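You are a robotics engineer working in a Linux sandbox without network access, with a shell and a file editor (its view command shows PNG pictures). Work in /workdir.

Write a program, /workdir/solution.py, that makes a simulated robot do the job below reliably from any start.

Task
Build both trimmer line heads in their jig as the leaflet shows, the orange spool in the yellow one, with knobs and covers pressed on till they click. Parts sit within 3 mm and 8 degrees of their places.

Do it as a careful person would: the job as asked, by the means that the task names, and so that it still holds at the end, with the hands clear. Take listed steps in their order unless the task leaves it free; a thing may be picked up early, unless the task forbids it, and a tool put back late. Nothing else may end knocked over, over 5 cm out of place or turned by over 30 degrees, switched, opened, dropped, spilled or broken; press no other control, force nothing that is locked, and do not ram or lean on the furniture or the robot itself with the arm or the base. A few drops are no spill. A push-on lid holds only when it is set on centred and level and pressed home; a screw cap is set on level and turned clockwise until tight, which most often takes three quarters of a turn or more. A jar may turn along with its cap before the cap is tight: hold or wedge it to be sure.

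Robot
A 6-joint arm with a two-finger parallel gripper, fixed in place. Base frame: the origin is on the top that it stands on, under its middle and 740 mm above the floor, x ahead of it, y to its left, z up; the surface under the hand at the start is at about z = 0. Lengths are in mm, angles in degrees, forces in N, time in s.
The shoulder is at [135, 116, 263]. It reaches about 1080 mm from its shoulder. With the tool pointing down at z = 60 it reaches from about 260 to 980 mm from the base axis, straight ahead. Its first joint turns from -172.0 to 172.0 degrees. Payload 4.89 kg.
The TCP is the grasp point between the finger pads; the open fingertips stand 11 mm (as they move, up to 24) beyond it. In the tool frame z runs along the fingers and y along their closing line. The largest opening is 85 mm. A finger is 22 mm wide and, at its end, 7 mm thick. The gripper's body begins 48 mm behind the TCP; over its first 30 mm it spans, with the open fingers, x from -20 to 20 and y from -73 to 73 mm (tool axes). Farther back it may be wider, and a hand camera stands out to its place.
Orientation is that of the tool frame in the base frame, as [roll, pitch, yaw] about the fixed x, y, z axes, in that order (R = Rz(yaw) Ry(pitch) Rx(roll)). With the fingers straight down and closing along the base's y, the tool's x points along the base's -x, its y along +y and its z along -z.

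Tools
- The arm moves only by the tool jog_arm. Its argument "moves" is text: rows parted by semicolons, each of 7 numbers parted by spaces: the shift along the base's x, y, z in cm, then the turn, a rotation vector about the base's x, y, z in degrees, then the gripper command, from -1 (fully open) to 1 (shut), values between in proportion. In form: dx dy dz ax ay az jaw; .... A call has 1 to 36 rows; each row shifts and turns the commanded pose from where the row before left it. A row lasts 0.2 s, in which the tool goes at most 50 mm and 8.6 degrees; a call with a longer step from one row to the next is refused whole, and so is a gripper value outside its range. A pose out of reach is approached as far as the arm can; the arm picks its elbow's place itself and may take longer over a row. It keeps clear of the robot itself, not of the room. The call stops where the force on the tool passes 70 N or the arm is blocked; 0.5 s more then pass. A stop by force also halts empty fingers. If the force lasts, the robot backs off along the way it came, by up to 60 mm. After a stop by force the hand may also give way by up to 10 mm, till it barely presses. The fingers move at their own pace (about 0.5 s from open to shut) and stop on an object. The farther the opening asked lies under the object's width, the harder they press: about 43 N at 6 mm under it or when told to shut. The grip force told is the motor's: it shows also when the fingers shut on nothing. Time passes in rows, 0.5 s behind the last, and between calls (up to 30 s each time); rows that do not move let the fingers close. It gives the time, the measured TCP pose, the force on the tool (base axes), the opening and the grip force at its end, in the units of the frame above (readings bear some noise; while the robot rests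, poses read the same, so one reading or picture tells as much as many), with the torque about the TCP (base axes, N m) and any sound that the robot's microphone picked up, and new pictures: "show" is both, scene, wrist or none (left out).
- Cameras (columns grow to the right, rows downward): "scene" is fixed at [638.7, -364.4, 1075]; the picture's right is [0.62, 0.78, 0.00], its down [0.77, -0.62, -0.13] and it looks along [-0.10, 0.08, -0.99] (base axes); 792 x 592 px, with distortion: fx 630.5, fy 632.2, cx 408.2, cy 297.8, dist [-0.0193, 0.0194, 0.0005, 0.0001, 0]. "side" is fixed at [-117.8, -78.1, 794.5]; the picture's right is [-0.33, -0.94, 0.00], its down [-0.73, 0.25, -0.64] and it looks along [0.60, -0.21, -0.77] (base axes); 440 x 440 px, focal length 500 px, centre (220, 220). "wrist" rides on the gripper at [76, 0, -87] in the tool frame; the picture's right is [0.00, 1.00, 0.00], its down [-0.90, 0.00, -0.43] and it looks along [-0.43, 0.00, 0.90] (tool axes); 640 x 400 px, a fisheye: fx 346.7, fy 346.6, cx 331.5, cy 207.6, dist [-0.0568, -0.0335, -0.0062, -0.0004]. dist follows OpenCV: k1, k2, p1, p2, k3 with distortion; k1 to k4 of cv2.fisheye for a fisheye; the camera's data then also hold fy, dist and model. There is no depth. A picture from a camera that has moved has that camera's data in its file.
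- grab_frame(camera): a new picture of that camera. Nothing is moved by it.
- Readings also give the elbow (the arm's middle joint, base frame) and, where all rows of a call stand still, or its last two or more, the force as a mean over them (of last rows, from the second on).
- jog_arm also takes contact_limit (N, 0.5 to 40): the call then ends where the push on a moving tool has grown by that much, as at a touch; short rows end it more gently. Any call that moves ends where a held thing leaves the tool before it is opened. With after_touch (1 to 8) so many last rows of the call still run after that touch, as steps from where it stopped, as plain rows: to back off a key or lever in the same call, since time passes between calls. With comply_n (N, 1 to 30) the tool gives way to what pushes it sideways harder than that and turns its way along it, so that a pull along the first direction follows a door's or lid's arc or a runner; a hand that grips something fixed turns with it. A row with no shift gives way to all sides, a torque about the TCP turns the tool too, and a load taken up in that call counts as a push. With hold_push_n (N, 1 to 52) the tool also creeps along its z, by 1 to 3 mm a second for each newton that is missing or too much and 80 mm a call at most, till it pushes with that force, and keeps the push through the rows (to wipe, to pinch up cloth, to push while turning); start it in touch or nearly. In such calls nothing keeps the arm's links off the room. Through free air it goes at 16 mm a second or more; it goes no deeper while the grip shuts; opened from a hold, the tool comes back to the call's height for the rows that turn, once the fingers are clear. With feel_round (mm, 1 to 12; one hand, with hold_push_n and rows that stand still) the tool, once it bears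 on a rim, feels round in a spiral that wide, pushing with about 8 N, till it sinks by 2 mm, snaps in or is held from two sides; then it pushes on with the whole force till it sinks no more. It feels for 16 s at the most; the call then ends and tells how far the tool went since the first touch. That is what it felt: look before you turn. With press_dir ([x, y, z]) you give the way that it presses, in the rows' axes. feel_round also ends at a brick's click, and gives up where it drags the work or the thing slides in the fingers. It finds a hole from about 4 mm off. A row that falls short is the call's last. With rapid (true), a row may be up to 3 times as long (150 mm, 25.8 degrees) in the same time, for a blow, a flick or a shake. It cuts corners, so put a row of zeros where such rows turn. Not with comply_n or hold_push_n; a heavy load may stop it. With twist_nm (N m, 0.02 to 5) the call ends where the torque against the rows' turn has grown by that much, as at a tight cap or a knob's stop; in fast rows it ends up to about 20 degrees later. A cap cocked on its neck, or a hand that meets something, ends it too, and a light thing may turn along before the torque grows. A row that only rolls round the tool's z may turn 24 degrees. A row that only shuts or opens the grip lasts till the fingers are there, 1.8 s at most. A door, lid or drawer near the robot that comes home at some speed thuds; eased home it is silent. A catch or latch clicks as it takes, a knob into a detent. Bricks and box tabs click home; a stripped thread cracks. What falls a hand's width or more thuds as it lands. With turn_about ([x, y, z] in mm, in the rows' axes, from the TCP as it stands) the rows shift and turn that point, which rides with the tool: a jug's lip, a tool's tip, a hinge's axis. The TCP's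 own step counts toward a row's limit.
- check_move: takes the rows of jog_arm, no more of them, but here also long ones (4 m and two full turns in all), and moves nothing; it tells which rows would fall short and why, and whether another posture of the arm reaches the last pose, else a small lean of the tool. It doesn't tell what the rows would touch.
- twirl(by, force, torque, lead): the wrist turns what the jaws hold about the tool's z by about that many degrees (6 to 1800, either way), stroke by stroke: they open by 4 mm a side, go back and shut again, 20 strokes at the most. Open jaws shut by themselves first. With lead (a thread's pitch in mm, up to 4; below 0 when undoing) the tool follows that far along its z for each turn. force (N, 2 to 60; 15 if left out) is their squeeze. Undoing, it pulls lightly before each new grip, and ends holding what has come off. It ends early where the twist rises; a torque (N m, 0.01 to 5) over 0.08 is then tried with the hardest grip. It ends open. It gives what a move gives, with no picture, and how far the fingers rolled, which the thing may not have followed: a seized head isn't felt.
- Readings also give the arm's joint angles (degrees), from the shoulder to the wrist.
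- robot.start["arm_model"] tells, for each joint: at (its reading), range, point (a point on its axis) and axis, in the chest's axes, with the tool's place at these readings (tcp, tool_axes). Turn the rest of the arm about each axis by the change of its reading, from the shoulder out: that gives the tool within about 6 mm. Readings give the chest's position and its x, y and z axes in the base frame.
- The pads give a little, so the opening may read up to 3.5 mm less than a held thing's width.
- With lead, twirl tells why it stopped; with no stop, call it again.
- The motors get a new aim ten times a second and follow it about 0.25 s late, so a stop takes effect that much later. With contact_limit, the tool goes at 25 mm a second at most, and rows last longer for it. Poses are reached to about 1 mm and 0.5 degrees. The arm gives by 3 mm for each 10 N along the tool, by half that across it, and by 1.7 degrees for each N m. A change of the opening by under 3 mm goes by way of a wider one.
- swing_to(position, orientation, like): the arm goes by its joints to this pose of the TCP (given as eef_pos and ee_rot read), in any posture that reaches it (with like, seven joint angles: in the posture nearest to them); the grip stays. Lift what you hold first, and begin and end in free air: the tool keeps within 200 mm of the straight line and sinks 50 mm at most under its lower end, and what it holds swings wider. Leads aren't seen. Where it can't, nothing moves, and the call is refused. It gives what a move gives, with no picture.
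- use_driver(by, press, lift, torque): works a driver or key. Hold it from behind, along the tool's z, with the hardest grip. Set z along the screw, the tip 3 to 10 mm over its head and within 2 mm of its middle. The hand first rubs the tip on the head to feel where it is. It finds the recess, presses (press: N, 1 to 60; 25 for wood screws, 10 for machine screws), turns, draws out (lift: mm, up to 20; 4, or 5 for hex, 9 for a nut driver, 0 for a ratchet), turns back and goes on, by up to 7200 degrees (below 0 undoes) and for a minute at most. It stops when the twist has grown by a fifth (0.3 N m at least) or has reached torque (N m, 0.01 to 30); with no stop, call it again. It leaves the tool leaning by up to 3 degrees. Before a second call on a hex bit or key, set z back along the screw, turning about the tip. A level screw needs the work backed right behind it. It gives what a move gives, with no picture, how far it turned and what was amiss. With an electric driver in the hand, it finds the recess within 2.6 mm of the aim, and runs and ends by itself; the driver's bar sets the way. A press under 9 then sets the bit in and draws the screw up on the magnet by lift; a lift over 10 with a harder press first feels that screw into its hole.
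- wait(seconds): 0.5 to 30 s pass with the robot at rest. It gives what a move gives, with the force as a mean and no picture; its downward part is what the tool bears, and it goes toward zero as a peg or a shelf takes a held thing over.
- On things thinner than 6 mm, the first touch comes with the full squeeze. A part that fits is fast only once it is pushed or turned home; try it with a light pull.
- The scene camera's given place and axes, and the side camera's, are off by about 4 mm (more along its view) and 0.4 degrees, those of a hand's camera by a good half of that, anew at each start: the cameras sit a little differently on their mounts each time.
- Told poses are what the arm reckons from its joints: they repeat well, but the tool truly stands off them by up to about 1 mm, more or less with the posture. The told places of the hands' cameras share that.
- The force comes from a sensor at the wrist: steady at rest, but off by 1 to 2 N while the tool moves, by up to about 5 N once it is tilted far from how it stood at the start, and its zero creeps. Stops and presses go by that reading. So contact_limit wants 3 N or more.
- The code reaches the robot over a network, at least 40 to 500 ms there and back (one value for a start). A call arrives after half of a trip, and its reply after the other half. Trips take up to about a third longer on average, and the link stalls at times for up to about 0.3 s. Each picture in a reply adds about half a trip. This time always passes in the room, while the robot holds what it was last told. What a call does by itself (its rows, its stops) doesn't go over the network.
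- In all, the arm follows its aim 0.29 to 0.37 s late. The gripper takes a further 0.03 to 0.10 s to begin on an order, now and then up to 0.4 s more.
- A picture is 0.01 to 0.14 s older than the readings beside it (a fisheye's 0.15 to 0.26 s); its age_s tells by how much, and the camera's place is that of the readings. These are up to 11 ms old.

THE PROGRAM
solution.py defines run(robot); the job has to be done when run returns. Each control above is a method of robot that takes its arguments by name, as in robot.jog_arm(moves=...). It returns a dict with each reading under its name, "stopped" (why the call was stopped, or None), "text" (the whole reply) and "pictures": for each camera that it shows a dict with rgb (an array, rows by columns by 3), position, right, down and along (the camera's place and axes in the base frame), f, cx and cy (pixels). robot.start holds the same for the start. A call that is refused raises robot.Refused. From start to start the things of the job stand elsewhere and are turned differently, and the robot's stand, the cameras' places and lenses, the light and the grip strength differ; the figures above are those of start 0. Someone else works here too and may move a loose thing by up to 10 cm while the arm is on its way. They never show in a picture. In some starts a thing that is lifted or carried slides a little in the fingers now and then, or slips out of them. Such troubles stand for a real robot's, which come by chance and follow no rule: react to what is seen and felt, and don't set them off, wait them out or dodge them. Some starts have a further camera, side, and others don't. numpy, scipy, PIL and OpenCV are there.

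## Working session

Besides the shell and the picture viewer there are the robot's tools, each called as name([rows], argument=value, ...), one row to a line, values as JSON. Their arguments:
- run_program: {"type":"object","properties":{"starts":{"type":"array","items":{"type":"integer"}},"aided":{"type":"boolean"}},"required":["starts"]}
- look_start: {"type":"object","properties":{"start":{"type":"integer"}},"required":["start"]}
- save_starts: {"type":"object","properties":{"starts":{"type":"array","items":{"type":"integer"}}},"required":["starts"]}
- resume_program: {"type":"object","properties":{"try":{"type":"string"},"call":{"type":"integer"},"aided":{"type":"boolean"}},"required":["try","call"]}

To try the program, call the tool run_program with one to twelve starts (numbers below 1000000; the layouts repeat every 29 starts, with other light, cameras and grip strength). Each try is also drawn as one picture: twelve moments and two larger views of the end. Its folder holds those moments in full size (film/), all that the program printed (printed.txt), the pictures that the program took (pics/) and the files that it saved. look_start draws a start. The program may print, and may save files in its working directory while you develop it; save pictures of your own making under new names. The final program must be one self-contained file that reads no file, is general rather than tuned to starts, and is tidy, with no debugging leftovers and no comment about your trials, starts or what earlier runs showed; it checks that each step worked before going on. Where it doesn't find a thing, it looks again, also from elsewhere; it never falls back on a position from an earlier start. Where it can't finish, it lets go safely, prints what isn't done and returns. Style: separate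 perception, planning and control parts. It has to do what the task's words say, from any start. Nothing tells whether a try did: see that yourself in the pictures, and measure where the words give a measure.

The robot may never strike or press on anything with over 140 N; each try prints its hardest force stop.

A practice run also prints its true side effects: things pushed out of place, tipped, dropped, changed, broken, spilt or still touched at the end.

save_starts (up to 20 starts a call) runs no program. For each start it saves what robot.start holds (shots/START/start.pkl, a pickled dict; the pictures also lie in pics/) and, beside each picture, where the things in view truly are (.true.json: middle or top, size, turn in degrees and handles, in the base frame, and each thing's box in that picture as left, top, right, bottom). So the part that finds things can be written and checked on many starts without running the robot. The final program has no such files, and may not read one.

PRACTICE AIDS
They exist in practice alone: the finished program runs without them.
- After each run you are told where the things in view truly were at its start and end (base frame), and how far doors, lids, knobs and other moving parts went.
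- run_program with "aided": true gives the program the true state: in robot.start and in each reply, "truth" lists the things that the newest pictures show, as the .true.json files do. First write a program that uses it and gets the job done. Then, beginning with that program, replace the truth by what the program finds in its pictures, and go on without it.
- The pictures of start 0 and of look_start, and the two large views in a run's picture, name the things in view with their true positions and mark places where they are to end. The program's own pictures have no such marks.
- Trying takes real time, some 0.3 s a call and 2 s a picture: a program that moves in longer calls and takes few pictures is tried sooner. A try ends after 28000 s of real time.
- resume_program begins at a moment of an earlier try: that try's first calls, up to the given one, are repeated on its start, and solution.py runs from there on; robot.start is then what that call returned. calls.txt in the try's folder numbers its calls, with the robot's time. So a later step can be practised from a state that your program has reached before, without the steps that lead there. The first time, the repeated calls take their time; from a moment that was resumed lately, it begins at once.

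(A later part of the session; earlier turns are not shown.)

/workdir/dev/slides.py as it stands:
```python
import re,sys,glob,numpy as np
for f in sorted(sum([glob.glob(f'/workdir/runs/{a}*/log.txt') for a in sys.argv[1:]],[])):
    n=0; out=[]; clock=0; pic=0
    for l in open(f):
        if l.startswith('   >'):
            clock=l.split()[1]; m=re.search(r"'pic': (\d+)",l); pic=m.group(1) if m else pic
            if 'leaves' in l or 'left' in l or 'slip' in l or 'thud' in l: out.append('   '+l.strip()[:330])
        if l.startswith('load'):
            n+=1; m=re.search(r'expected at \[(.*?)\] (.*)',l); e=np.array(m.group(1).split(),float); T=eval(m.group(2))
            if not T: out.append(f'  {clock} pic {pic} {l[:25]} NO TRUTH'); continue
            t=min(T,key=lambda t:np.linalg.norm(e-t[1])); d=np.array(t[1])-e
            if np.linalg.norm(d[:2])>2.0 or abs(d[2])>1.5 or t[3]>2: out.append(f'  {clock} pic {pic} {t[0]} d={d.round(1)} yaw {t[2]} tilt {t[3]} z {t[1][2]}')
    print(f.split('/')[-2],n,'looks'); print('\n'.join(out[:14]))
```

run_program(starts=[5,8,9,10,11,12,13,16,17,19], aided=true)

```text
start 5: the program ran to its end; ended at 609 s after 360 calls; force stops 0; side effects: none; picture: runs/014_start5/film.png
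truly, at the start (base frame, mm): line eyelet middle [760.0, -120.0, 8.0], turned -53.0 degrees; line eyelet middle [656.0, -66.0, 8.0], turned -86.0 degrees; yellow housing middle [754.0, -211.0, 17.0], turned 14.0 degrees; coil spring middle [907.0, -136.0, 8.0], turned -33.0 degrees; orange line spool middle [559.0, 28.0, 20.0], turned 16.0 degrees; line eyelet middle [337.0, -324.0, 8.0], turned -71.0 degrees; line eyelet middle [276.0, -262.0, 8.0], turned 165.0 degrees; red housing middle [202.0, -74.0, 17.0], turned -136.0 degrees; coil spring middle [449.0, -326.0, 8.0], turned 69.0 degrees; green line spool middle [458.0, -86.0, 20.0], turned 55.0 degrees; bump knob middle [824.0, -376.0, 12.0], turned -71.0 degrees; yellow cover middle [600.0, -318.0, 10.0], turned 36.0 degrees; bump knob middle [214.0, -242.0, 12.0], turned 117.0 degrees; red cover middle [137.0, -360.0, 10.0], turned 111.0 degrees; line head leaflet middle [476.0, -510.0, 133.0], turned -176.0 degrees
truly, at the end (base frame, mm): line eyelet middle [392.0, -200.0, 31.0], turned 0.0 degrees; line eyelet middle [608.0, -200.0, 31.0], turned 0.0 degrees; yellow housing middle [568.0, -200.0, 27.0], turned 0.0 degrees; coil spring middle [431.0, -200.0, 22.0], turned -123.0 degrees; orange line spool middle [568.0, -200.0, 38.0], turned 16.0 degrees; line eyelet middle [529.0, -199.0, 31.0], turned 0.0 degrees; line eyelet middle [471.0, -200.0, 31.0], turned -180.0 degrees; red housing middle [432.0, -200.0, 27.0], turned 180.0 degrees; coil spring middle [568.0, -200.0, 22.0], turned 158.0 degrees; green line spool middle [432.0, -200.0, 38.0], turned -20.0 degrees; bump knob middle [568.0, -200.0, 56.0], turned 17.0 degrees; yellow cover middle [568.0, -200.0, 49.0], turned 126.0 degrees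; bump knob middle [432.0, -200.0, 56.0], turned 162.0 degrees; red cover middle [432.0, -200.0, 49.0], turned -160.0 degrees; line head leaflet middle [476.0, -510.0, 133.0], turned -176.0 degrees

start 8: the program ran to its end; ended at 542 s after 343 calls; force stops 0; side effects: none; picture: runs/014_start8/film.png
truly, at the start (base frame, mm): line eyelet middle [623.0, 22.0, 8.0], turned -106.0 degrees; line eyelet middle [682.0, -379.0, 8.0], turned 102.0 degrees; yellow housing middle [751.0, -219.0, 17.0], turned -88.0 degrees; coil spring middle [804.0, -326.0, 8.0], turned -53.0 degrees; orange line spool middle [886.0, -177.0, 20.0], turned -177.0 degrees; line eyelet middle [179.0, -269.0, 8.0], turned 101.0 degrees; line eyelet middle [194.0, -421.0, 8.0], turned -17.0 degrees; red housing middle [299.0, -119.0, 17.0], turned 8.0 degrees; coil spring middle [177.0, -333.0, 8.0], turned 141.0 degrees; green line spool middle [324.0, -389.0, 20.0], turned 60.0 degrees; bump knob middle [682.0, -303.0, 12.0], turned -43.0 degrees; yellow cover middle [584.0, -97.0, 10.0], turned -166.0 degrees; bump knob middle [313.0, -294.0, 12.0], turned 79.0 degrees; red cover middle [487.0, -383.0, 10.0], turned 150.0 degrees
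truly, at the end (base frame, mm): line eyelet middle [530.0, -249.0, 31.0], turned 180.0 degrees; line eyelet middle [608.0, -249.0, 31.0], turned 180.0 degrees; yellow housing middle [569.0, -250.0, 27.0], turned 0.0 degrees; coil spring middle [569.0, -250.0, 22.0], turned -53.0 degrees; orange line spool middle [569.0, -250.0, 38.0], turned -177.0 degrees; line eyelet middle [472.0, -250.0, 31.0], turned 179.0 degrees; line eyelet middle [394.0, -250.0, 31.0], turned 1.0 degrees; red housing middle [433.0, -250.0, 27.0], turned 0.0 degrees; coil spring middle [433.0, -249.0, 22.0], turned 142.0 degrees; green line spool middle [433.0, -250.0, 38.0], turned 60.0 degrees; bump knob middle [569.0, -250.0, 56.0], turned -44.0 degrees; yellow cover middle [569.0, -250.0, 49.0], turned -166.0 degrees; bump knob middle [433.0, -250.0, 56.0], turned 79.0 degrees; red cover middle [433.0, -250.0, 49.0], turned 105.0 degrees; line head leaflet middle [543.0, -561.0, 133.0], turned -179.0 degrees

start 9: the program ran to its end; ended at 474 s after 327 calls; force stops 0; side effects: none; picture: runs/014_start9/film.png
truly, at the start (base frame, mm): line eyelet middle [160.0, -352.0, 8.0], turned -37.0 degrees; line eyelet middle [202.0, -377.0, 8.0], turned -172.0 degrees; yellow housing middle [351.0, -48.0, 17.0], turned 66.0 degrees; coil spring middle [461.0, -127.0, 8.0], turned 132.0 degrees; orange line spool middle [445.0, -479.0, 20.0], turned 98.0 degrees; line eyelet middle [369.0, -643.0, 8.0], turned -127.0 degrees; line eyelet middle [427.0, -567.0, 8.0], turned -125.0 degrees; red housing middle [272.0, -683.0, 17.0], turned -67.0 degrees; coil spring middle [181.0, -594.0, 8.0], turned -10.0 degrees; green line spool middle [82.0, -691.0,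 20.0], turned -29.0 degrees; bump knob middle [210.0, -178.0, 12.0], turned 145.0 degrees; yellow cover middle [455.0, -339.0, 10.0], turned -82.0 degrees; bump knob middle [482.0, -616.0, 12.0], turned 15.0 degrees; red cover middle [529.0, -771.0, 10.0], turned 138.0 degrees
truly, at the end (base frame, mm): line eyelet middle [299.0, -422.0, 31.0], turned -90.0 degrees; line eyelet middle [300.0, -344.0, 31.0], turned -90.0 degrees; yellow housing middle [300.0, -382.0, 27.0], turned 90.0 degrees; coil spring middle [300.0, -518.0, 22.0], turned 176.0 degrees; orange line spool middle [300.0, -382.0, 38.0], turned 97.0 degrees; line eyelet middle [300.0, -558.0, 31.0], turned -89.0 degrees; line eyelet middle [299.0, -479.0, 31.0], turned -90.0 degrees; red housing middle [300.0, -518.0, 27.0], turned -90.0 degrees; coil spring middle [300.0, -382.0, 22.0], turned -101.0 degrees; green line spool middle [300.0, -519.0, 38.0], turned 61.0 degrees; bump knob middle [300.0, -382.0, 56.0], turned 100.0 degrees; yellow cover middle [300.0, -382.0, 49.0], turned -37.0 degrees; bump knob middle [300.0, -519.0, 56.0], turned -75.0 degrees; red cover middle [300.0, -518.0, 49.0], turned -132.0 degrees; line head leaflet middle [624.0, -400.0, 133.0], turned -92.0 degrees

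start 10: the program ran to its end; ended at 218 s after 94 calls; force stops 0; side effects: none; picture: runs/014_start10/film.png
truly, at the start (base frame, mm): line eyelet middle [420.0, 103.0, 8.0], turned -7.0 degrees; line eyelet middle [604.0, 135.0, 8.0], turned 149.0 degrees; yellow housing middle [457.0, -366.0, 17.0], turned -140.0 degrees; coil spring middle [472.0, 84.0, 8.0], turned 168.0 degrees; orange line spool middle [378.0, 50.0, 20.0], turned -28.0 degrees; line eyelet middle [360.0, -244.0, 8.0], turned 90.0 degrees; line eyelet middle [697.0, -256.0, 8.0], turned -111.0 degrees; red housing middle [660.0, -346.0, 17.0], turned -44.0 degrees; coil spring middle [791.0, -297.0, 8.0], turned 0.0 degrees; green line spool middle [524.0, -524.0, 20.0], turned -165.0 degrees; bump knob middle [282.0, -112.0, 12.0], turned -79.0 degrees; yellow cover middle [587.0, -14.0, 10.0], turned -45.0 degrees; bump knob middle [818.0, -338.0, 12.0], turned 129.0 degrees; red cover middle [663.0, -132.0, 10.0], turned 101.0 degrees; line head leaflet middle [821.0, -14.0, 133.0], turned -47.0 degrees
truly, at the end (base frame, mm): line eyelet middle [420.0, 103.0, 8.0], turned -7.0 degrees; line eyelet middle [604.0, 135.0, 8.0], turned 149.0 degrees; yellow housing middle [458.0, -227.0, 25.0], turned 153.0 degrees; coil spring middle [472.0, 84.0, 8.0], turned 168.0 degrees; orange line spool middle [378.0, 50.0, 20.0], turned -28.0 degrees; line eyelet middle [360.0, -244.0, 8.0], turned 90.0 degrees; line eyelet middle [697.0, -256.0, 8.0], turned -111.0 degrees; red housing middle [660.0, -346.0, 17.0], turned -44.0 degrees; coil spring middle [791.0, -297.0, 8.0], turned 0.0 degrees; green line spool middle [524.0, -524.0, 20.0], turned -165.0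 degrees; bump knob middle [282.0, -112.0, 12.0], turned -79.0 degrees; yellow cover middle [587.0, -14.0, 10.0], turned -45.0 degrees; bump knob middle [818.0, -338.0, 12.0], turned 129.0 degrees; red cover middle [663.0, -132.0, 10.0], turned 101.0 degrees; line head leaflet middle [821.0, -14.0, 133.0], turned -47.0 degrees
Stopped: the part was not found. Not done: yellow housing of the yellow head.

start 11: the program ran to its end; ended at 591 s after 351 calls; force stops 0; side effects: none; picture: runs/014_start11/film.png
truly, at the start (base frame, mm): line eyelet middle [320.0, -143.0, 8.0], turned 33.0 degrees; line eyelet middle [170.0, -384.0, 8.0], turned -157.0 degrees; yellow housing middle [253.0, -248.0, 17.0], turned -85.0 degrees; coil spring middle [339.0, -234.0, 8.0], turned 14.0 degrees; orange line spool middle [241.0, -108.0, 20.0], turned -114.0 degrees; line eyelet middle [275.0, -794.0, 8.0], turned 29.0 degrees; line eyelet middle [264.0, -629.0, 8.0], turned -22.0 degrees; red housing middle [133.0, -557.0, 17.0], turned 87.0 degrees; coil spring middle [312.0, -703.0, 8.0], turned 113.0 degrees; green line spool middle [403.0, -861.0, 20.0], turned -30.0 degrees; bump knob middle [435.0, -273.0, 12.0], turned -75.0 degrees; yellow cover middle [440.0, -150.0, 10.0], turned 83.0 degrees; bump knob middle [169.0, -718.0, 12.0], turned 8.0 degrees; red cover middle [451.0, -545.0, 10.0], turned -90.0 degrees; line head leaflet middle [607.0, -490.0, 133.0], turned -89.0 degrees
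truly, at the end (base frame, mm): line eyelet middle [301.0, -479.0, 31.0], turned 89.0 degrees; line eyelet middle [300.0, -343.0, 31.0], turned -90.0 degrees; yellow housing middle [300.0, -382.0, 27.0], turned -90.0 degrees; coil spring middle [300.0, -382.0, 22.0], turned 55.0 degrees; orange line spool middle [300.0, -383.0, 38.0], turned -158.0 degrees; line eyelet middle [300.0, -557.0, 31.0], turned 89.0 degrees; line eyelet middle [300.0, -422.0, 31.0], turned -90.0 degrees; red housing middle [300.0, -518.0, 27.0], turned 89.0 degrees; coil spring middle [301.0, -518.0, 22.0], turned -22.0 degrees; green line spool middle [300.0, -518.0, 38.0], turned 14.0 degrees; bump knob middle [300.0, -383.0, 56.0], turned -30.0 degrees; yellow cover middle [300.0, -382.0, 49.0], turned 173.0 degrees; bump knob middle [300.0, -518.0, 56.0], turned 98.0 degrees; red cover middle [300.0, -518.0, 49.0], turned -45.0 degrees; line head leaflet middle [607.0, -490.0, 133.0], turned -89.0 degrees

start 12: the program ran to its end; ended at 563 s after 291 calls; force stops 0; side effects: none; picture: runs/014_start12/film.png
truly, at the start (base frame, mm): line eyelet middle [329.0, -247.0, 8.0], turned 100.0 degrees; line eyelet middle [399.0, -124.0, 8.0], turned 17.0 degrees; yellow housing middle [98.0, -464.0, 17.0], turned -59.0 degrees; coil spring middle [473.0, -176.0, 8.0], turned 57.0 degrees; orange line spool middle [225.0, -47.0, 20.0], turned 159.0 degrees; line eyelet middle [315.0, -802.0, 8.0], turned 51.0 degrees; line eyelet middle [447.0, -669.0, 8.0], turned 36.0 degrees; red housing middle [153.0, -651.0, 17.0], turned 2.0 degrees; coil spring middle [456.0, -732.0, 8.0], turned -68.0 degrees; green line spool middle [369.0, -687.0, 20.0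], turned 57.0 degrees; bump knob middle [240.0, -176.0, 12.0], turned -122.0 degrees; yellow cover middle [447.0, -288.0, 10.0], turned -82.0 degrees; bump knob middle [255.0, -850.0, 12.0], turned -154.0 degrees; red cover middle [537.0, -788.0, 10.0], turned -10.0 degrees
truly, at the end (base frame, mm): line eyelet middle [300.0, -343.0, 31.0], turned 90.0 degrees; line eyelet middle [299.0, -421.0, 31.0], turned 90.0 degrees; yellow housing middle [300.0, -382.0, 27.0], turned -90.0 degrees; coil spring middle [300.0, -381.0, 22.0], turned 56.0 degrees; orange line spool middle [300.0, -382.0, 38.0], turned 99.0 degrees; line eyelet middle [222.0, -230.0, 40.0], turned 129.0 degrees; line eyelet middle [174.0, -170.0, 28.0], turned 129.0 degrees; red housing middle [200.0, -200.0, 30.0], turned 129.0 degrees; coil spring middle [200.0, -200.0, 25.0], turned -47.0 degrees; green line spool middle [300.0, -518.0, 30.0], turned 106.0 degrees; bump knob middle [240.0, -176.0, 12.0], turned -122.0 degrees; yellow cover middle [447.0, -288.0, 10.0], turned -82.0 degrees; bump knob middle [300.0, -382.0, 56.0], turned -65.0 degrees; red cover middle [537.0, -788.0, 10.0], turned -10.0 degrees; line head leaflet middle [632.0, -424.0, 133.0], turned -90.0 degrees
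Stopped: the part was not found. Not done: knob of the red head.

start 13: the program ran to its end; ended at 375 s after 217 calls; force stops 0; side effects: none; picture: runs/014_start13/film.png
truly, at the start (base frame, mm): line eyelet middle [757.0, -230.0, 8.0], turned 15.0 degrees; line eyelet middle [538.0, -134.0, 8.0], turned -7.0 degrees; yellow housing middle [726.0, -133.0, 17.0], turned -154.0 degrees; coil spring middle [762.0, -324.0, 8.0], turned -33.0 degrees; orange line spool middle [888.0, -391.0, 20.0], turned 159.0 degrees; line eyelet middle [309.0, -282.0, 8.0], turned 113.0 degrees; line eyelet middle [228.0, -253.0, 8.0], turned -29.0 degrees; red housing middle [432.0, -90.0, 17.0], turned 149.0 degrees; coil spring middle [320.0, -131.0, 8.0], turned -165.0 degrees; green line spool middle [297.0, -375.0, 20.0], turned -158.0 degrees; bump knob middle [849.0, -170.0, 12.0], turned 162.0 degrees; yellow cover middle [693.0, -430.0, 10.0], turned -83.0 degrees; bump knob middle [285.0, -556.0, 12.0], turned 32.0 degrees; red cover middle [442.0, -418.0, 10.0], turned 135.0 degrees
truly, at the end (base frame, mm): line eyelet middle [657.0, -424.0, 31.0], turned -3.0 degrees; line eyelet middle [579.0, -420.0, 23.0], turned -2.0 degrees; yellow housing middle [619.0, -421.0, 23.0], turned 177.0 degrees; coil spring middle [762.0, -324.0, 8.0], turned -33.0 degrees; orange line spool middle [888.0, -391.0, 20.0], turned 159.0 degrees; line eyelet middle [588.0, -300.0, 16.0], turned 0.0 degrees; line eyelet middle [522.0, -299.0, 31.0], turned 0.0 degrees; red housing middle [483.0, -300.0, 27.0], turned -180.0 degrees; coil spring middle [320.0, -131.0, 8.0], turned -165.0 degrees; green line spool middle [297.0, -375.0, 20.0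], turned -158.0 degrees; bump knob middle [849.0, -170.0, 12.0], turned 162.0 degrees; yellow cover middle [693.0, -430.0, 10.0], turned -83.0 degrees; bump knob middle [285.0, -556.0, 12.0], turned 32.0 degrees; red cover middle [442.0, -418.0, 10.0], turned 135.0 degrees
Stopped: the part was not found. Not done: eyelet of the red head.

start 16: the program ran to its end; ended at 591 s after 307 calls; force stops 0; side effects: none; picture: runs/014_start16/film.png
truly, at the start (base frame, mm): line eyelet middle [855.0, -221.0, 8.0], turned -153.0 degrees; line eyelet middle [725.0, -324.0, 8.0], turned -48.0 degrees; yellow housing middle [766.0, -152.0, 17.0], turned -92.0 degrees; coil spring middle [781.0, -233.0, 8.0], turned -52.0 degrees; orange line spool middle [792.0, -305.0, 20.0], turned 116.0 degrees; line eyelet middle [247.0, -405.0, 8.0], turned 107.0 degrees; line eyelet middle [245.0, -486.0, 8.0], turned -3.0 degrees; red housing middle [362.0, -177.0, 17.0], turned -153.0 degrees; coil spring middle [348.0, -380.0, 8.0], turned -11.0 degrees; green line spool middle [589.0, -155.0, 20.0], turned 17.0 degrees; bump knob middle [752.0, -490.0, 12.0], turned 83.0 degrees; yellow cover middle [610.0, -446.0, 10.0], turned -124.0 degrees; bump knob middle [198.0, -361.0, 12.0], turned -15.0 degrees; red cover middle [426.0, -441.0, 10.0], turned 2.0 degrees; line head leaflet middle [518.0, -627.0, 133.0], turned -179.0 degrees
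truly, at the end (base frame, mm): line eyelet middle [444.0, -300.0, 31.0], turned 180.0 degrees; line eyelet middle [658.0, -300.0, 31.0], turned 0.0 degrees; yellow housing middle [619.0, -300.0, 27.0], turned 0.0 degrees; coil spring middle [619.0, -300.0, 22.0], turned -142.0 degrees; orange line spool middle [619.0, -300.0, 38.0], turned 116.0 degrees; line eyelet middle [579.0, -300.0, 31.0], turned 180.0 degrees; line eyelet middle [522.0, -300.0, 31.0], turned 0.0 degrees; red housing middle [482.0, -300.0, 27.0], turned -180.0 degrees; coil spring middle [483.0, -299.0, 22.0], turned -10.0 degrees; green line spool middle [483.0, -300.0, 38.0], turned 16.0 degrees; bump knob middle [619.0, -300.0, 56.0], turned 8.0 degrees; yellow cover middle [619.0, -300.0, 49.0], turned -124.0 degrees; bump knob middle [483.0, -300.0, 56.0], turned 0.0 degrees; red cover middle [482.0, -300.0, 49.0], turned -42.0 degrees; line head leaflet middle [518.0, -627.0, 133.0], turned -179.0 degrees

start 17: the program ran to its end; ended at 654 s after 338 calls; force stops 0; side effects: none; picture: runs/014_start17/film.png
truly, at the start (base frame, mm): line eyelet middle [829.0, -447.0, 8.0], turned 131.0 degrees; line eyelet middle [782.0, -86.0, 8.0], turned -52.0 degrees; yellow housing middle [699.0, -169.0, 17.0], turned 172.0 degrees; coil spring middle [836.0, -70.0, 8.0], turned -143.0 degrees; orange line spool middle [812.0, -281.0, 20.0], turned -35.0 degrees; line eyelet middle [290.0, -291.0, 8.0], turned -29.0 degrees; line eyelet middle [271.0, -546.0, 8.0], turned 11.0 degrees; red housing middle [370.0, -162.0, 17.0], turned -106.0 degrees; coil spring middle [314.0, -387.0, 8.0], turned 59.0 degrees; green line spool middle [206.0, -450.0, 20.0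], turned -175.0 degrees; bump knob middle [926.0, -393.0, 12.0], turned 58.0 degrees; yellow cover middle [628.0, -438.0, 10.0], turned 50.0 degrees; bump knob middle [415.0, -422.0, 12.0], turned 156.0 degrees; red cover middle [583.0, -143.0, 10.0], turned 1.0 degrees; line head leaflet middle [535.0, -628.0, 133.0], turned -179.0 degrees
truly, at the end (base frame, mm): line eyelet middle [579.0, -300.0, 31.0], turned 180.0 degrees; line eyelet middle [521.0, -300.0, 31.0], turned 0.0 degrees; yellow housing middle [618.0, -300.0, 27.0], turned 180.0 degrees; coil spring middle [482.0, -300.0, 22.0], turned 173.0 degrees; orange line spool middle [618.0, -300.0, 38.0], turned -75.0 degrees; line eyelet middle [658.0, -301.0, 31.0], turned 0.0 degrees; line eyelet middle [443.0, -300.0, 31.0], turned -1.0 degrees; red housing middle [482.0, -300.0, 27.0], turned 180.0 degrees; coil spring middle [618.0, -301.0, 22.0], turned 147.0 degrees; green line spool middle [482.0, -300.0, 38.0], turned -85.0 degrees; bump knob middle [482.0, -300.0, 56.0], turned -62.0 degrees; yellow cover middle [618.0, -300.0, 49.0], turned 79.0 degrees; bump knob middle [618.0, -300.0, 56.0], turned 111.0 degrees; red cover middle [482.0, -300.0, 49.0], turned 1.0 degrees; line head leaflet middle [535.0, -628.0, 133.0], turned -179.0 degrees

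start 19: the program ran to its end; ended at 598 s after 299 calls; force stops 0; side effects: none; picture: runs/014_start19/film.png
truly, at the start (base frame, mm): line eyelet middle [568.0, -410.0, 8.0], turned 29.0 degrees; line eyelet middle [922.0, -279.0, 8.0], turned 60.0 degrees; yellow housing middle [808.0, -306.0, 17.0], turned -11.0 degrees; coil spring middle [720.0, -353.0, 8.0], turned 171.0 degrees; orange line spool middle [834.0, -444.0, 20.0], turned 47.0 degrees; line eyelet middle [332.0, -64.0, 8.0], turned 179.0 degrees; line eyelet middle [555.0, -193.0, 8.0], turned -113.0 degrees; red housing middle [616.0, -112.0, 17.0], turned 179.0 degrees; coil spring middle [280.0, -284.0, 8.0], turned -124.0 degrees; green line spool middle [282.0, -429.0, 20.0], turned -167.0 degrees; bump knob middle [739.0, -465.0, 12.0], turned 21.0 degrees; yellow cover middle [645.0, -451.0, 10.0], turned -180.0 degrees; bump knob middle [515.0, -139.0, 12.0], turned -63.0 degrees; red cover middle [438.0, -421.0, 10.0], turned -69.0 degrees; line head leaflet middle [608.0, -606.0, 133.0], turned 180.0 degrees
truly, at the end (base frame, mm): line eyelet middle [657.0, -300.0, 31.0], turned 0.0 degrees; line eyelet middle [522.0, -299.0, 31.0], turned 0.0 degrees; yellow housing middle [618.0, -300.0, 27.0], turned 0.0 degrees; coil spring middle [618.0, -300.0, 22.0], turned 172.0 degrees; orange line spool middle [834.0, -444.0, 20.0], turned 47.0 degrees; line eyelet middle [444.0, -300.0, 31.0], turned -180.0 degrees; line eyelet middle [579.0, -300.0, 31.0], turned 179.0 degrees; red housing middle [483.0, -300.0, 27.0], turned -180.0 degrees; coil spring middle [281.0, -295.0, 9.0], turned -81.0 degrees; green line spool middle [282.0, -429.0,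 20.0], turned -167.0 degrees; bump knob middle [739.0, -465.0, 12.0], turned 21.0 degrees; yellow cover middle [645.0, -451.0, 10.0], turned -180.0 degrees; bump knob middle [515.0, -139.0, 12.0], turned -63.0 degrees; red cover middle [438.0, -421.0, 10.0], turned -69.0 degrees; line head leaflet middle [608.0, -606.0, 133.0], turned 180.0 degrees
Stopped: the part was not found. Not done: spring of the red head.
```

```bash
cd /workdir && python3 dev/summ.py 014; python3 dev/slides.py 014 | grep -v '^$' | grep -B1 '^ '
```

```text
014_start10 placed 0 t 217.80
  63.10 p11 yellow housing yellow: TROUBLE the arm stopped on its way: stopped in row 11: the held thing left the tool; the commanded pose is now the measured one
  64.90 p12 yellow housing yellow: TRUTH [('yellow housing', [463.0, -308.0, 17.0], -162.0, 0, [0.0, 34.0]), ('red housing', [660.0, -346.0, 17.0], -44.0, 0, [0.0, 34.0])]
  85.10 p16 yellow housing yellow: TROUBLE the arm stopped on its way: stopped in row 12: the held thing left the tool; the commanded pose is now the measured one
  86.90 p17 yellow housing yellow: TRUTH [('yellow housing', [458.0, -227.0, 25.0], 153.0, 9, [-2.0, 51.0])]
014_start11 placed 14 t 590.40
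  214.10 p39 eyelet red: TROUBLE the eyelet has moved
  369.30 p64 green spool red: TROUBLE the green spool is not where it was seen
  376.90 p66 green spool red: TROUBLE the green spool is not where it was seen
  386.30 p68 green spool red: TROUBLE the green spool is not where it was seen
  393.40 p70 green spool red: TROUBLE the green spool is not where it was seen
  423.20 p75 green spool red: TROUBLE the green spool is not where it was seen
  431.50 p77 green spool red: TROUBLE the green spool is not where it was seen
014_start12 placed 11 t 562.70
  307.50 heard thud
  392.80 p66 knob yellow: TROUBLE the knob is not where it was seen
014_start13 placed 5 t 374.90
  175.90 p34 eyelet yellow: TROUBLE the eyelet does not sit in the fingers as it did
  177.70 p35 eyelet yellow: TRUTH [('line eyelet', [658.0, -300.0, 50.0], 0.0, 1, [41.0, 58.0]), ('line eyelet', [578.0, -300.0, 49.0], 0.0, 1, [41.0, 58.0])]
  189.80 p37 eyelet yellow: TROUBLE the eyelet has moved
  217.80 p42 eyelet yellow: 1 checks, off [ 0.04 -0.1 ] score 0.15 []
014_start16 placed 14 t 590.60
  458.30 p68 knob yellow: 2 checks, off [ 0.59 -0.16] score 0.65 [([619.0, -300.0, 56.0], 8.0, 0)]
  480.80 p70 knob red: TROUBLE the fingers did not close on the knob
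  484.40 p71 knob red: TROUBLE the knob is not where it was seen
014_start17 placed 14 t 653.50
  142.40 p22 red housing red: 2 checks, off [0.33 0.31] score 0.62 [([482.0, -300.0, 27.0], 180.0, 0)]
  317.20 p47 spring yellow: TROUBLE the spring is not where it was seen
  408.10 p60 orange spool yellow: TROUBLE the arm stopped on its way: stopped in row 9: the held thing left the tool; the commanded pose is now the measured one
  410.70 p61 orange spool yellow: TRUTH [('orange line spool', [804.0, -282.0, 20.0], -30.0, 0, [0.0, 40.0])]
014_start19 placed 7 t 598.00
  75.20 p12 yellow housing yellow: TROUBLE the arm stopped on its way: stopped in row 8: the held thing left the tool; the commanded pose is now the measured one
  77.60 p13 yellow housing yellow: TRUTH [('yellow housing', [770.0, -306.0, 17.0], -8.0, 0, [0.0, 34.0]), ('red housing', [616.0, -112.0, 17.0], 179.0, 0, [0.0, 34.0])]
  154.80 p27 red housing red: 2 checks, off [0.24 0.06] score 0.51 [([482.0, -299.0, 27.0], -180.0, 0)]
  213.20 p36 eyelet yellow: TROUBLE the eyelet does not sit in the fingers as it did
  215.80 p37 eyelet yellow: TRUTH [('line eyelet', [657.0, -300.0, 31.0], 0.0, 0, [23.0, 40.0]), ('line eyelet', [578.0, -300.0, 62.0], 180.0, 0, [54.0, 70.0])]
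  349.80 p55 eyelet red: TROUBLE the eyelet does not sit in the fingers as it did
  352.40 p56 eyelet red: TRUTH [('line eyelet', [657.0, -300.0, 31.0], 0.0, 0, [23.0, 40.0]), ('line eyelet', [522.0, -299.0, 31.0], 0.0, 0, [23.0, 40.0]), ('line eyelet', [444.0, -299.0, 63.0], -180.0, 0, [54.0, 71.0]), ('line eyelet', [579.0, -300.0, 31
  442.10 p69 spring red: TROUBLE the arm stopped on its way: stopped in row 9: the held thing left the tool; the commanded pose is now the measured one
  444.50 p70 spring red: TRUTH [('coil spring', [618.0, -300.0, 22.0], 172.0, 0, [14.0, 30.0]), ('coil spring', [281.0, -295.0, 9.0], -81.0, 90, [-3.0, 21.0])]
014_start5 placed 14 t 608.80
014_start8 placed 14 t 541.90
  91.30 p18 yellow housing yellow: 2 checks, off [ 0.49 -0.1 ] score 0.62 [([569.0, -250.0, 27.0], 0.0, 0)]
  385.10 p67 orange spool yellow: 2 checks, off [ 0.24 -0.35] score 0.72 [([569.0, -250.0, 38.0], -177.0, 0)]
  418.30 p73 green spool red: 2 checks, off [ 0.67 -0.47] score 0.71 [([433.0, -250.0, 38.0], 60.0, 0)]
  446.20 p78 knob yellow: 2 checks, off [ 0.83 -0.18] score 0.64 [([569.0, -250.0, 56.0], -44.0, 0)]
014_start9 placed 14 t 474.10
  417.10 p81 knob red: 2 checks, off [0.58 0.16] score 0.58 [([300.0, -518.0, 56.0], -75.0, 0)]
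  471.90 p91 red cover red: 2 checks, off [ 0.25 -0.23] score 0.54 [([300.0, -518.0, 49.0], -132.0, 0)]
014_start10 2 looks
   > 63.10 [472.1, -222.4, 85.7] [180.0, 0.5, 78.6] F [-0.2, 0.6, -0.3] o 0.00 16.70  stopped in row 11: the held thing left the tool; the commanded pose is now the measured one
   > 85.10 [481.8, -134.4, 83.8] [-179.8, 0.2, 47.4] F [0.0, 0.3, -1.0] o 0.00 16.90  stopped in row 12: the held thing left the tool; the commanded pose is now the measured one
--
014_start12 23 looks
   > 307.50 [273.2, -74.2, 93.8] [-179.8, -24.3, 150.1] F [-0.3, -0.4, 1.3] o 32.70 0.10   {'heard': 'thud'}
014_start13 13 looks
  175.90 pic 34 line eyelet d=[ -0.6   0.6 -11.8] yaw 0.0 tilt 1 z 49.0
--
014_start17 30 looks
   > 408.10 [657.0, -296.7, 101.0] [-179.9, 0.4, -174.3] F [-0.1, -0.2, 0.4] o 0.00 20.40  stopped in row 9: the held thing left the tool; the commanded pose is now the measured one
014_start19 21 looks
   > 75.20 [672.8, -302.2, 86.6] [179.6, 0.2, 87.1] F [-0.2, 0.7, 0.4] o 0.00 36.20  stopped in row 8: the held thing left the tool; the commanded pose is now the measured one
   > 442.10 [441.3, -296.6, 80.7] [179.9, -0.1, -170.4] F [0.5, 0.2, -0.6] o 0.00 36.20  stopped in row 9: the held thing left the tool; the commanded pose is now the measured one
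```

```bash
cd /workdir; awk '$1==">" && $2>150 && $2<182 {p=1} $1==">" && $2>=182 {p=0} p' runs/014_start13/log.txt | grep -v "stock" | cut -c1-250 | sed 's/the commanded.*//' | tail -32; echo ======; awk '$1==">" && $2>283 && $2<312 {p=1} $1==">" && $2>=312 {p=0} p' runs/014_start12/log.txt | grep -v "stock\|settle" | cut -c1-230 | sed 's/the commanded.*//'
```

```text
settle 0 [-0.09 -0.23  7.94] [ 0.3  -0.2   0.41]
   > 156.80 [579.1, -299.6, 76.5] [179.6, -0.4, 90.2] F [-0.2, -0.2, 0.6] o 11.50 22.60   
settle 1 [0.12 0.37 0.04] [-0.3   0.2  -0.19]
   > 158.10 [579.1, -299.7, 76.2] [179.9, 0.1, 90.2] F [0.3, -0.2, 0.5] o 11.50 22.90   
settle 2 [-0.03  0.02 -0.26] [ 0.2  -0.1  -0.19]
   > 160.10 [579.2, -300.0, 63.6] [179.9, 0.1, 90.2] F [-0.9, -0.4, 3.4] o 4.30 21.00 {'contact_limit': 7} stopped in row 7: the force on the tool changed by as much as was asked; 
INSERT eyelet of the yellow head short 11.34 off [ 0.07 -0.28] [] [('line eyelet', [579.0, -300.0, 31.0], 0.0, 0, [23.0, 40.0])]
   > 163.40 [579.6, -300.3, 63.6] [180.0, 0.2, 90.1] F [-0.8, -1.8, 5.5] o 4.30 20.90 {'hold_push_n': 7}  
INSERT eyelet of the yellow head short 11.34 off [ 0.41 -0.63] [] [('line eyelet', [579.0, -300.0, 31.0], 0.0, 0, [23.0, 40.0])]
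   > 164.30 [579.6, -300.2, 63.6] [180.0, 0.2, 90.1] F [-0.75, -1.52, 5.46] o 4.30 20.30   {'pic': 31}
   seen 11.15
   > 167.60 [579.6, -300.1, 63.6] [179.9, 0.2, 90.2] F [-1.1, -1.7, 7.9] o 4.30 19.80 {'hold_push_n': 7}  
INSERT eyelet of the yellow head short 11.34 off [ 0.47 -0.43] [] [('line eyelet', [580.0, -300.0, 31.0], 1.0, 0, [23.0, 39.0])]
   > 168.50 [579.6, -300.1, 63.6] [179.9, 0.2, 90.2] F [-1.01, -1.62, 7.84] o 4.30 20.00   {'pic': 32}
   seen 11.91
   > 171.90 [579.5, -300.2, 63.6] [179.8, 0.1, 90.2] F [-0.9, -1.9, 5.7] o 4.30 20.20 {'hold_push_n': 7}  
INSERT eyelet of the yellow head short 11.34 off [ 0.42 -0.48] [] [('line eyelet', [580.0, -300.0, 31.0], 1.0, 0, [23.0, 40.0])]
   > 172.80 [579.6, -300.1, 63.6] [179.9, 0.1, 90.1] F [-0.95, -1.84, 5.44] o 4.30 20.40   {'pic': 33}
   seen 10.65
   > 174.10 [579.1, -299.1, 78.7] [179.9, 0.1, 90.2] F [-0.2, -0.3, -1.1] o 4.30 20.10   
   > 175.00 [578.2, -300.6, 81.5] [179.6, -0.5, 89.7] F [-0.2, 0.3, -0.6] o 4.30 20.30   
   > 175.90 [578.4, -300.4, 81.7] [179.6, -0.5, 89.7] F [0.07, 0.33, -0.63] o 4.30 20.60   {'pic': 34}
load eyelet -90.00 expected at [ 578.57 -300.61   60.79] [('line eyelet', [578.0, -300.0, 49.0], 0.0, 1, [41.0, 58.0])]
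flat [-3.1   0.71 -0.02] 0.07 0.00
TROUBLE the eyelet does not sit in the fingers as it did
   > 176.80 [578.3, -300.4, 81.7] [179.6, -0.5, 89.7] F [0.18, 0.45, -0.59] o 4.30 20.40   
   > 177.70 [578.3, -300.4, 81.7] [179.6, -0.5, 89.7] F [0.16, 0.28, -0.77] o 4.30 20.60   {'pic': 35}
TRUTH [('line eyelet', [658.0, -300.0, 50.0], 0.0, 1, [41.0, 58.0]), ('line eyelet', [578.0, -300.0, 49.0], 0.0, 1, [41.0, 58.0])]
===== eyelet of the yellow head
   > 180.00 [574.8, -420.8, 53.2] [179.5, 0.1, 89.8] F [-3.9, 2.6, 20.8] o 5.30 20.40   
   > 180.90 [575.0, -420.9, 52.9] [179.7, 0.2, 89.9] F [-7.5, 3.2, 38.4] o 5.30 20.90   
   > 181.90 [575.2, -421.2, 53.3] [179.4, -0.1, 89.9] F [0.6, 0.3, 3.3] o 4.80 21.20 {'contact_limit': 4} stopped in row 2: the force on the tool changed by as much as was asked; 
======
   > 285.00 [299.7, -518.4, 75.4] [-179.8, -0.3, 90.8] F [0.0, 0.5, 0.8] o 18.60 37.70   
   > 286.10 [299.9, -518.4, 75.4] [-179.8, -0.3, 90.8] F [0.1, 0.3, 0.4] o 18.60 37.90   {'pic': 50}
load spring 104.90 expected at [ 299.82 -518.31   55.65] [('coil spring', [300.0, -518.0, 56.0], -83.0, 1, [48.0, 64.0])]
flat [-0.14 -0.18  0.  ] 0.00 0.64
target [ 0.09  0.28 -0.  ] 0.03 0.55
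   > 287.90 [300.1, -519.1, 69.0] [-179.8, 0.2, 90.8] F [0.2, -1.0, 0.8] o 18.60 37.60   
   > 289.40 [299.5, -517.4, 69.2] [-179.8, 0.2, 90.8] F [1.0, -0.3, 0.4] o 18.60 38.20   
   > 291.00 [300.6, -518.5, 68.9] [179.7, -0.3, 90.8] F [0.7, 0.0, 0.0] o 18.60 38.30   
   > 292.60 [299.8, -517.6, 68.5] [-179.8, 0.2, 90.8] F [-0.4, 0.1, 0.2] o 18.60 37.30   
   > 295.60 [300.0, -517.7, 41.6] [-179.8, 0.2, 90.8] F [0.2, 1.0, 3.8] o 18.60 37.70 {'contact_limit': 7}  
INSERT spring of the red head short -0.55 off [-0.02  0.32] [] [('coil spring', [300.0, -517.0, 22.0], -83.0, 0, [14.0, 30.0])]
   > 297.40 [299.7, -517.7, 40.8] [-179.8, 0.2, 90.8] F [0.18, -0.54, 0.93] o 26.20 0.00   
   > 298.70 [299.8, -517.8, 59.3] [-179.8, 0.2, 90.8] F [0.2, 0.0, -0.4] o 26.20 0.10   
   > 299.80 [299.8, -517.8, 59.2] [-179.8, 0.2, 90.8] F [0.23, -0.25, -0.46] o 26.20 0.00   {'pic': 51}
PLACED spring of the red head [0.39 0.07 0.  ] 0.00 [0.48] [] [('coil spring', [300.0, -517.0, 22.0], -83.0, 0, [14.0, 30.0])]
===== orange spool of the yellow head
   > 303.20 [219.4, -211.0, 184.3] [179.9, -14.9, 134.8] F [-0.2, -1.0, -0.4] o 87.00 0.00   
   > 304.40 [219.5, -211.2, 184.5] [179.9, -15.0, 134.8] F [0.35, -1.13, -0.12] o 87.00 0.00   {'pic': 52}
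grasp orange spool Grasp(yaw=150, lean=36, width=20.0, direct=False)
   > 307.50 [273.2, -74.2, 93.8] [-179.8, -24.3, 150.1] F [-0.3, -0.4, 1.3] o 32.70 0.10   {'heard': 'thud'}
   > 308.60 [272.9, -74.6, 94.2] [-179.8, -24.1, 150.0] F [-0.38, -0.76, 1.64] o 32.70 0.00   {'pic': 53}
above orange spool (array([225.3 , -46.81,   0.  ]), np.float64(0.00204567142052674), 0.856724552314828) [('orange line spool', [225.0, -47.0, 20.0], 159.0, 0, [0.0, 40.0])]
grasp orange spool Grasp(yaw=150, lean=36, width=20.0, direct=False)
   > 311.50 [235.1, -51.9, 74.4] [179.8, -36.2, 150.2] F [-0.4, -2.2, 1.9] o 32.70 0.10   
```

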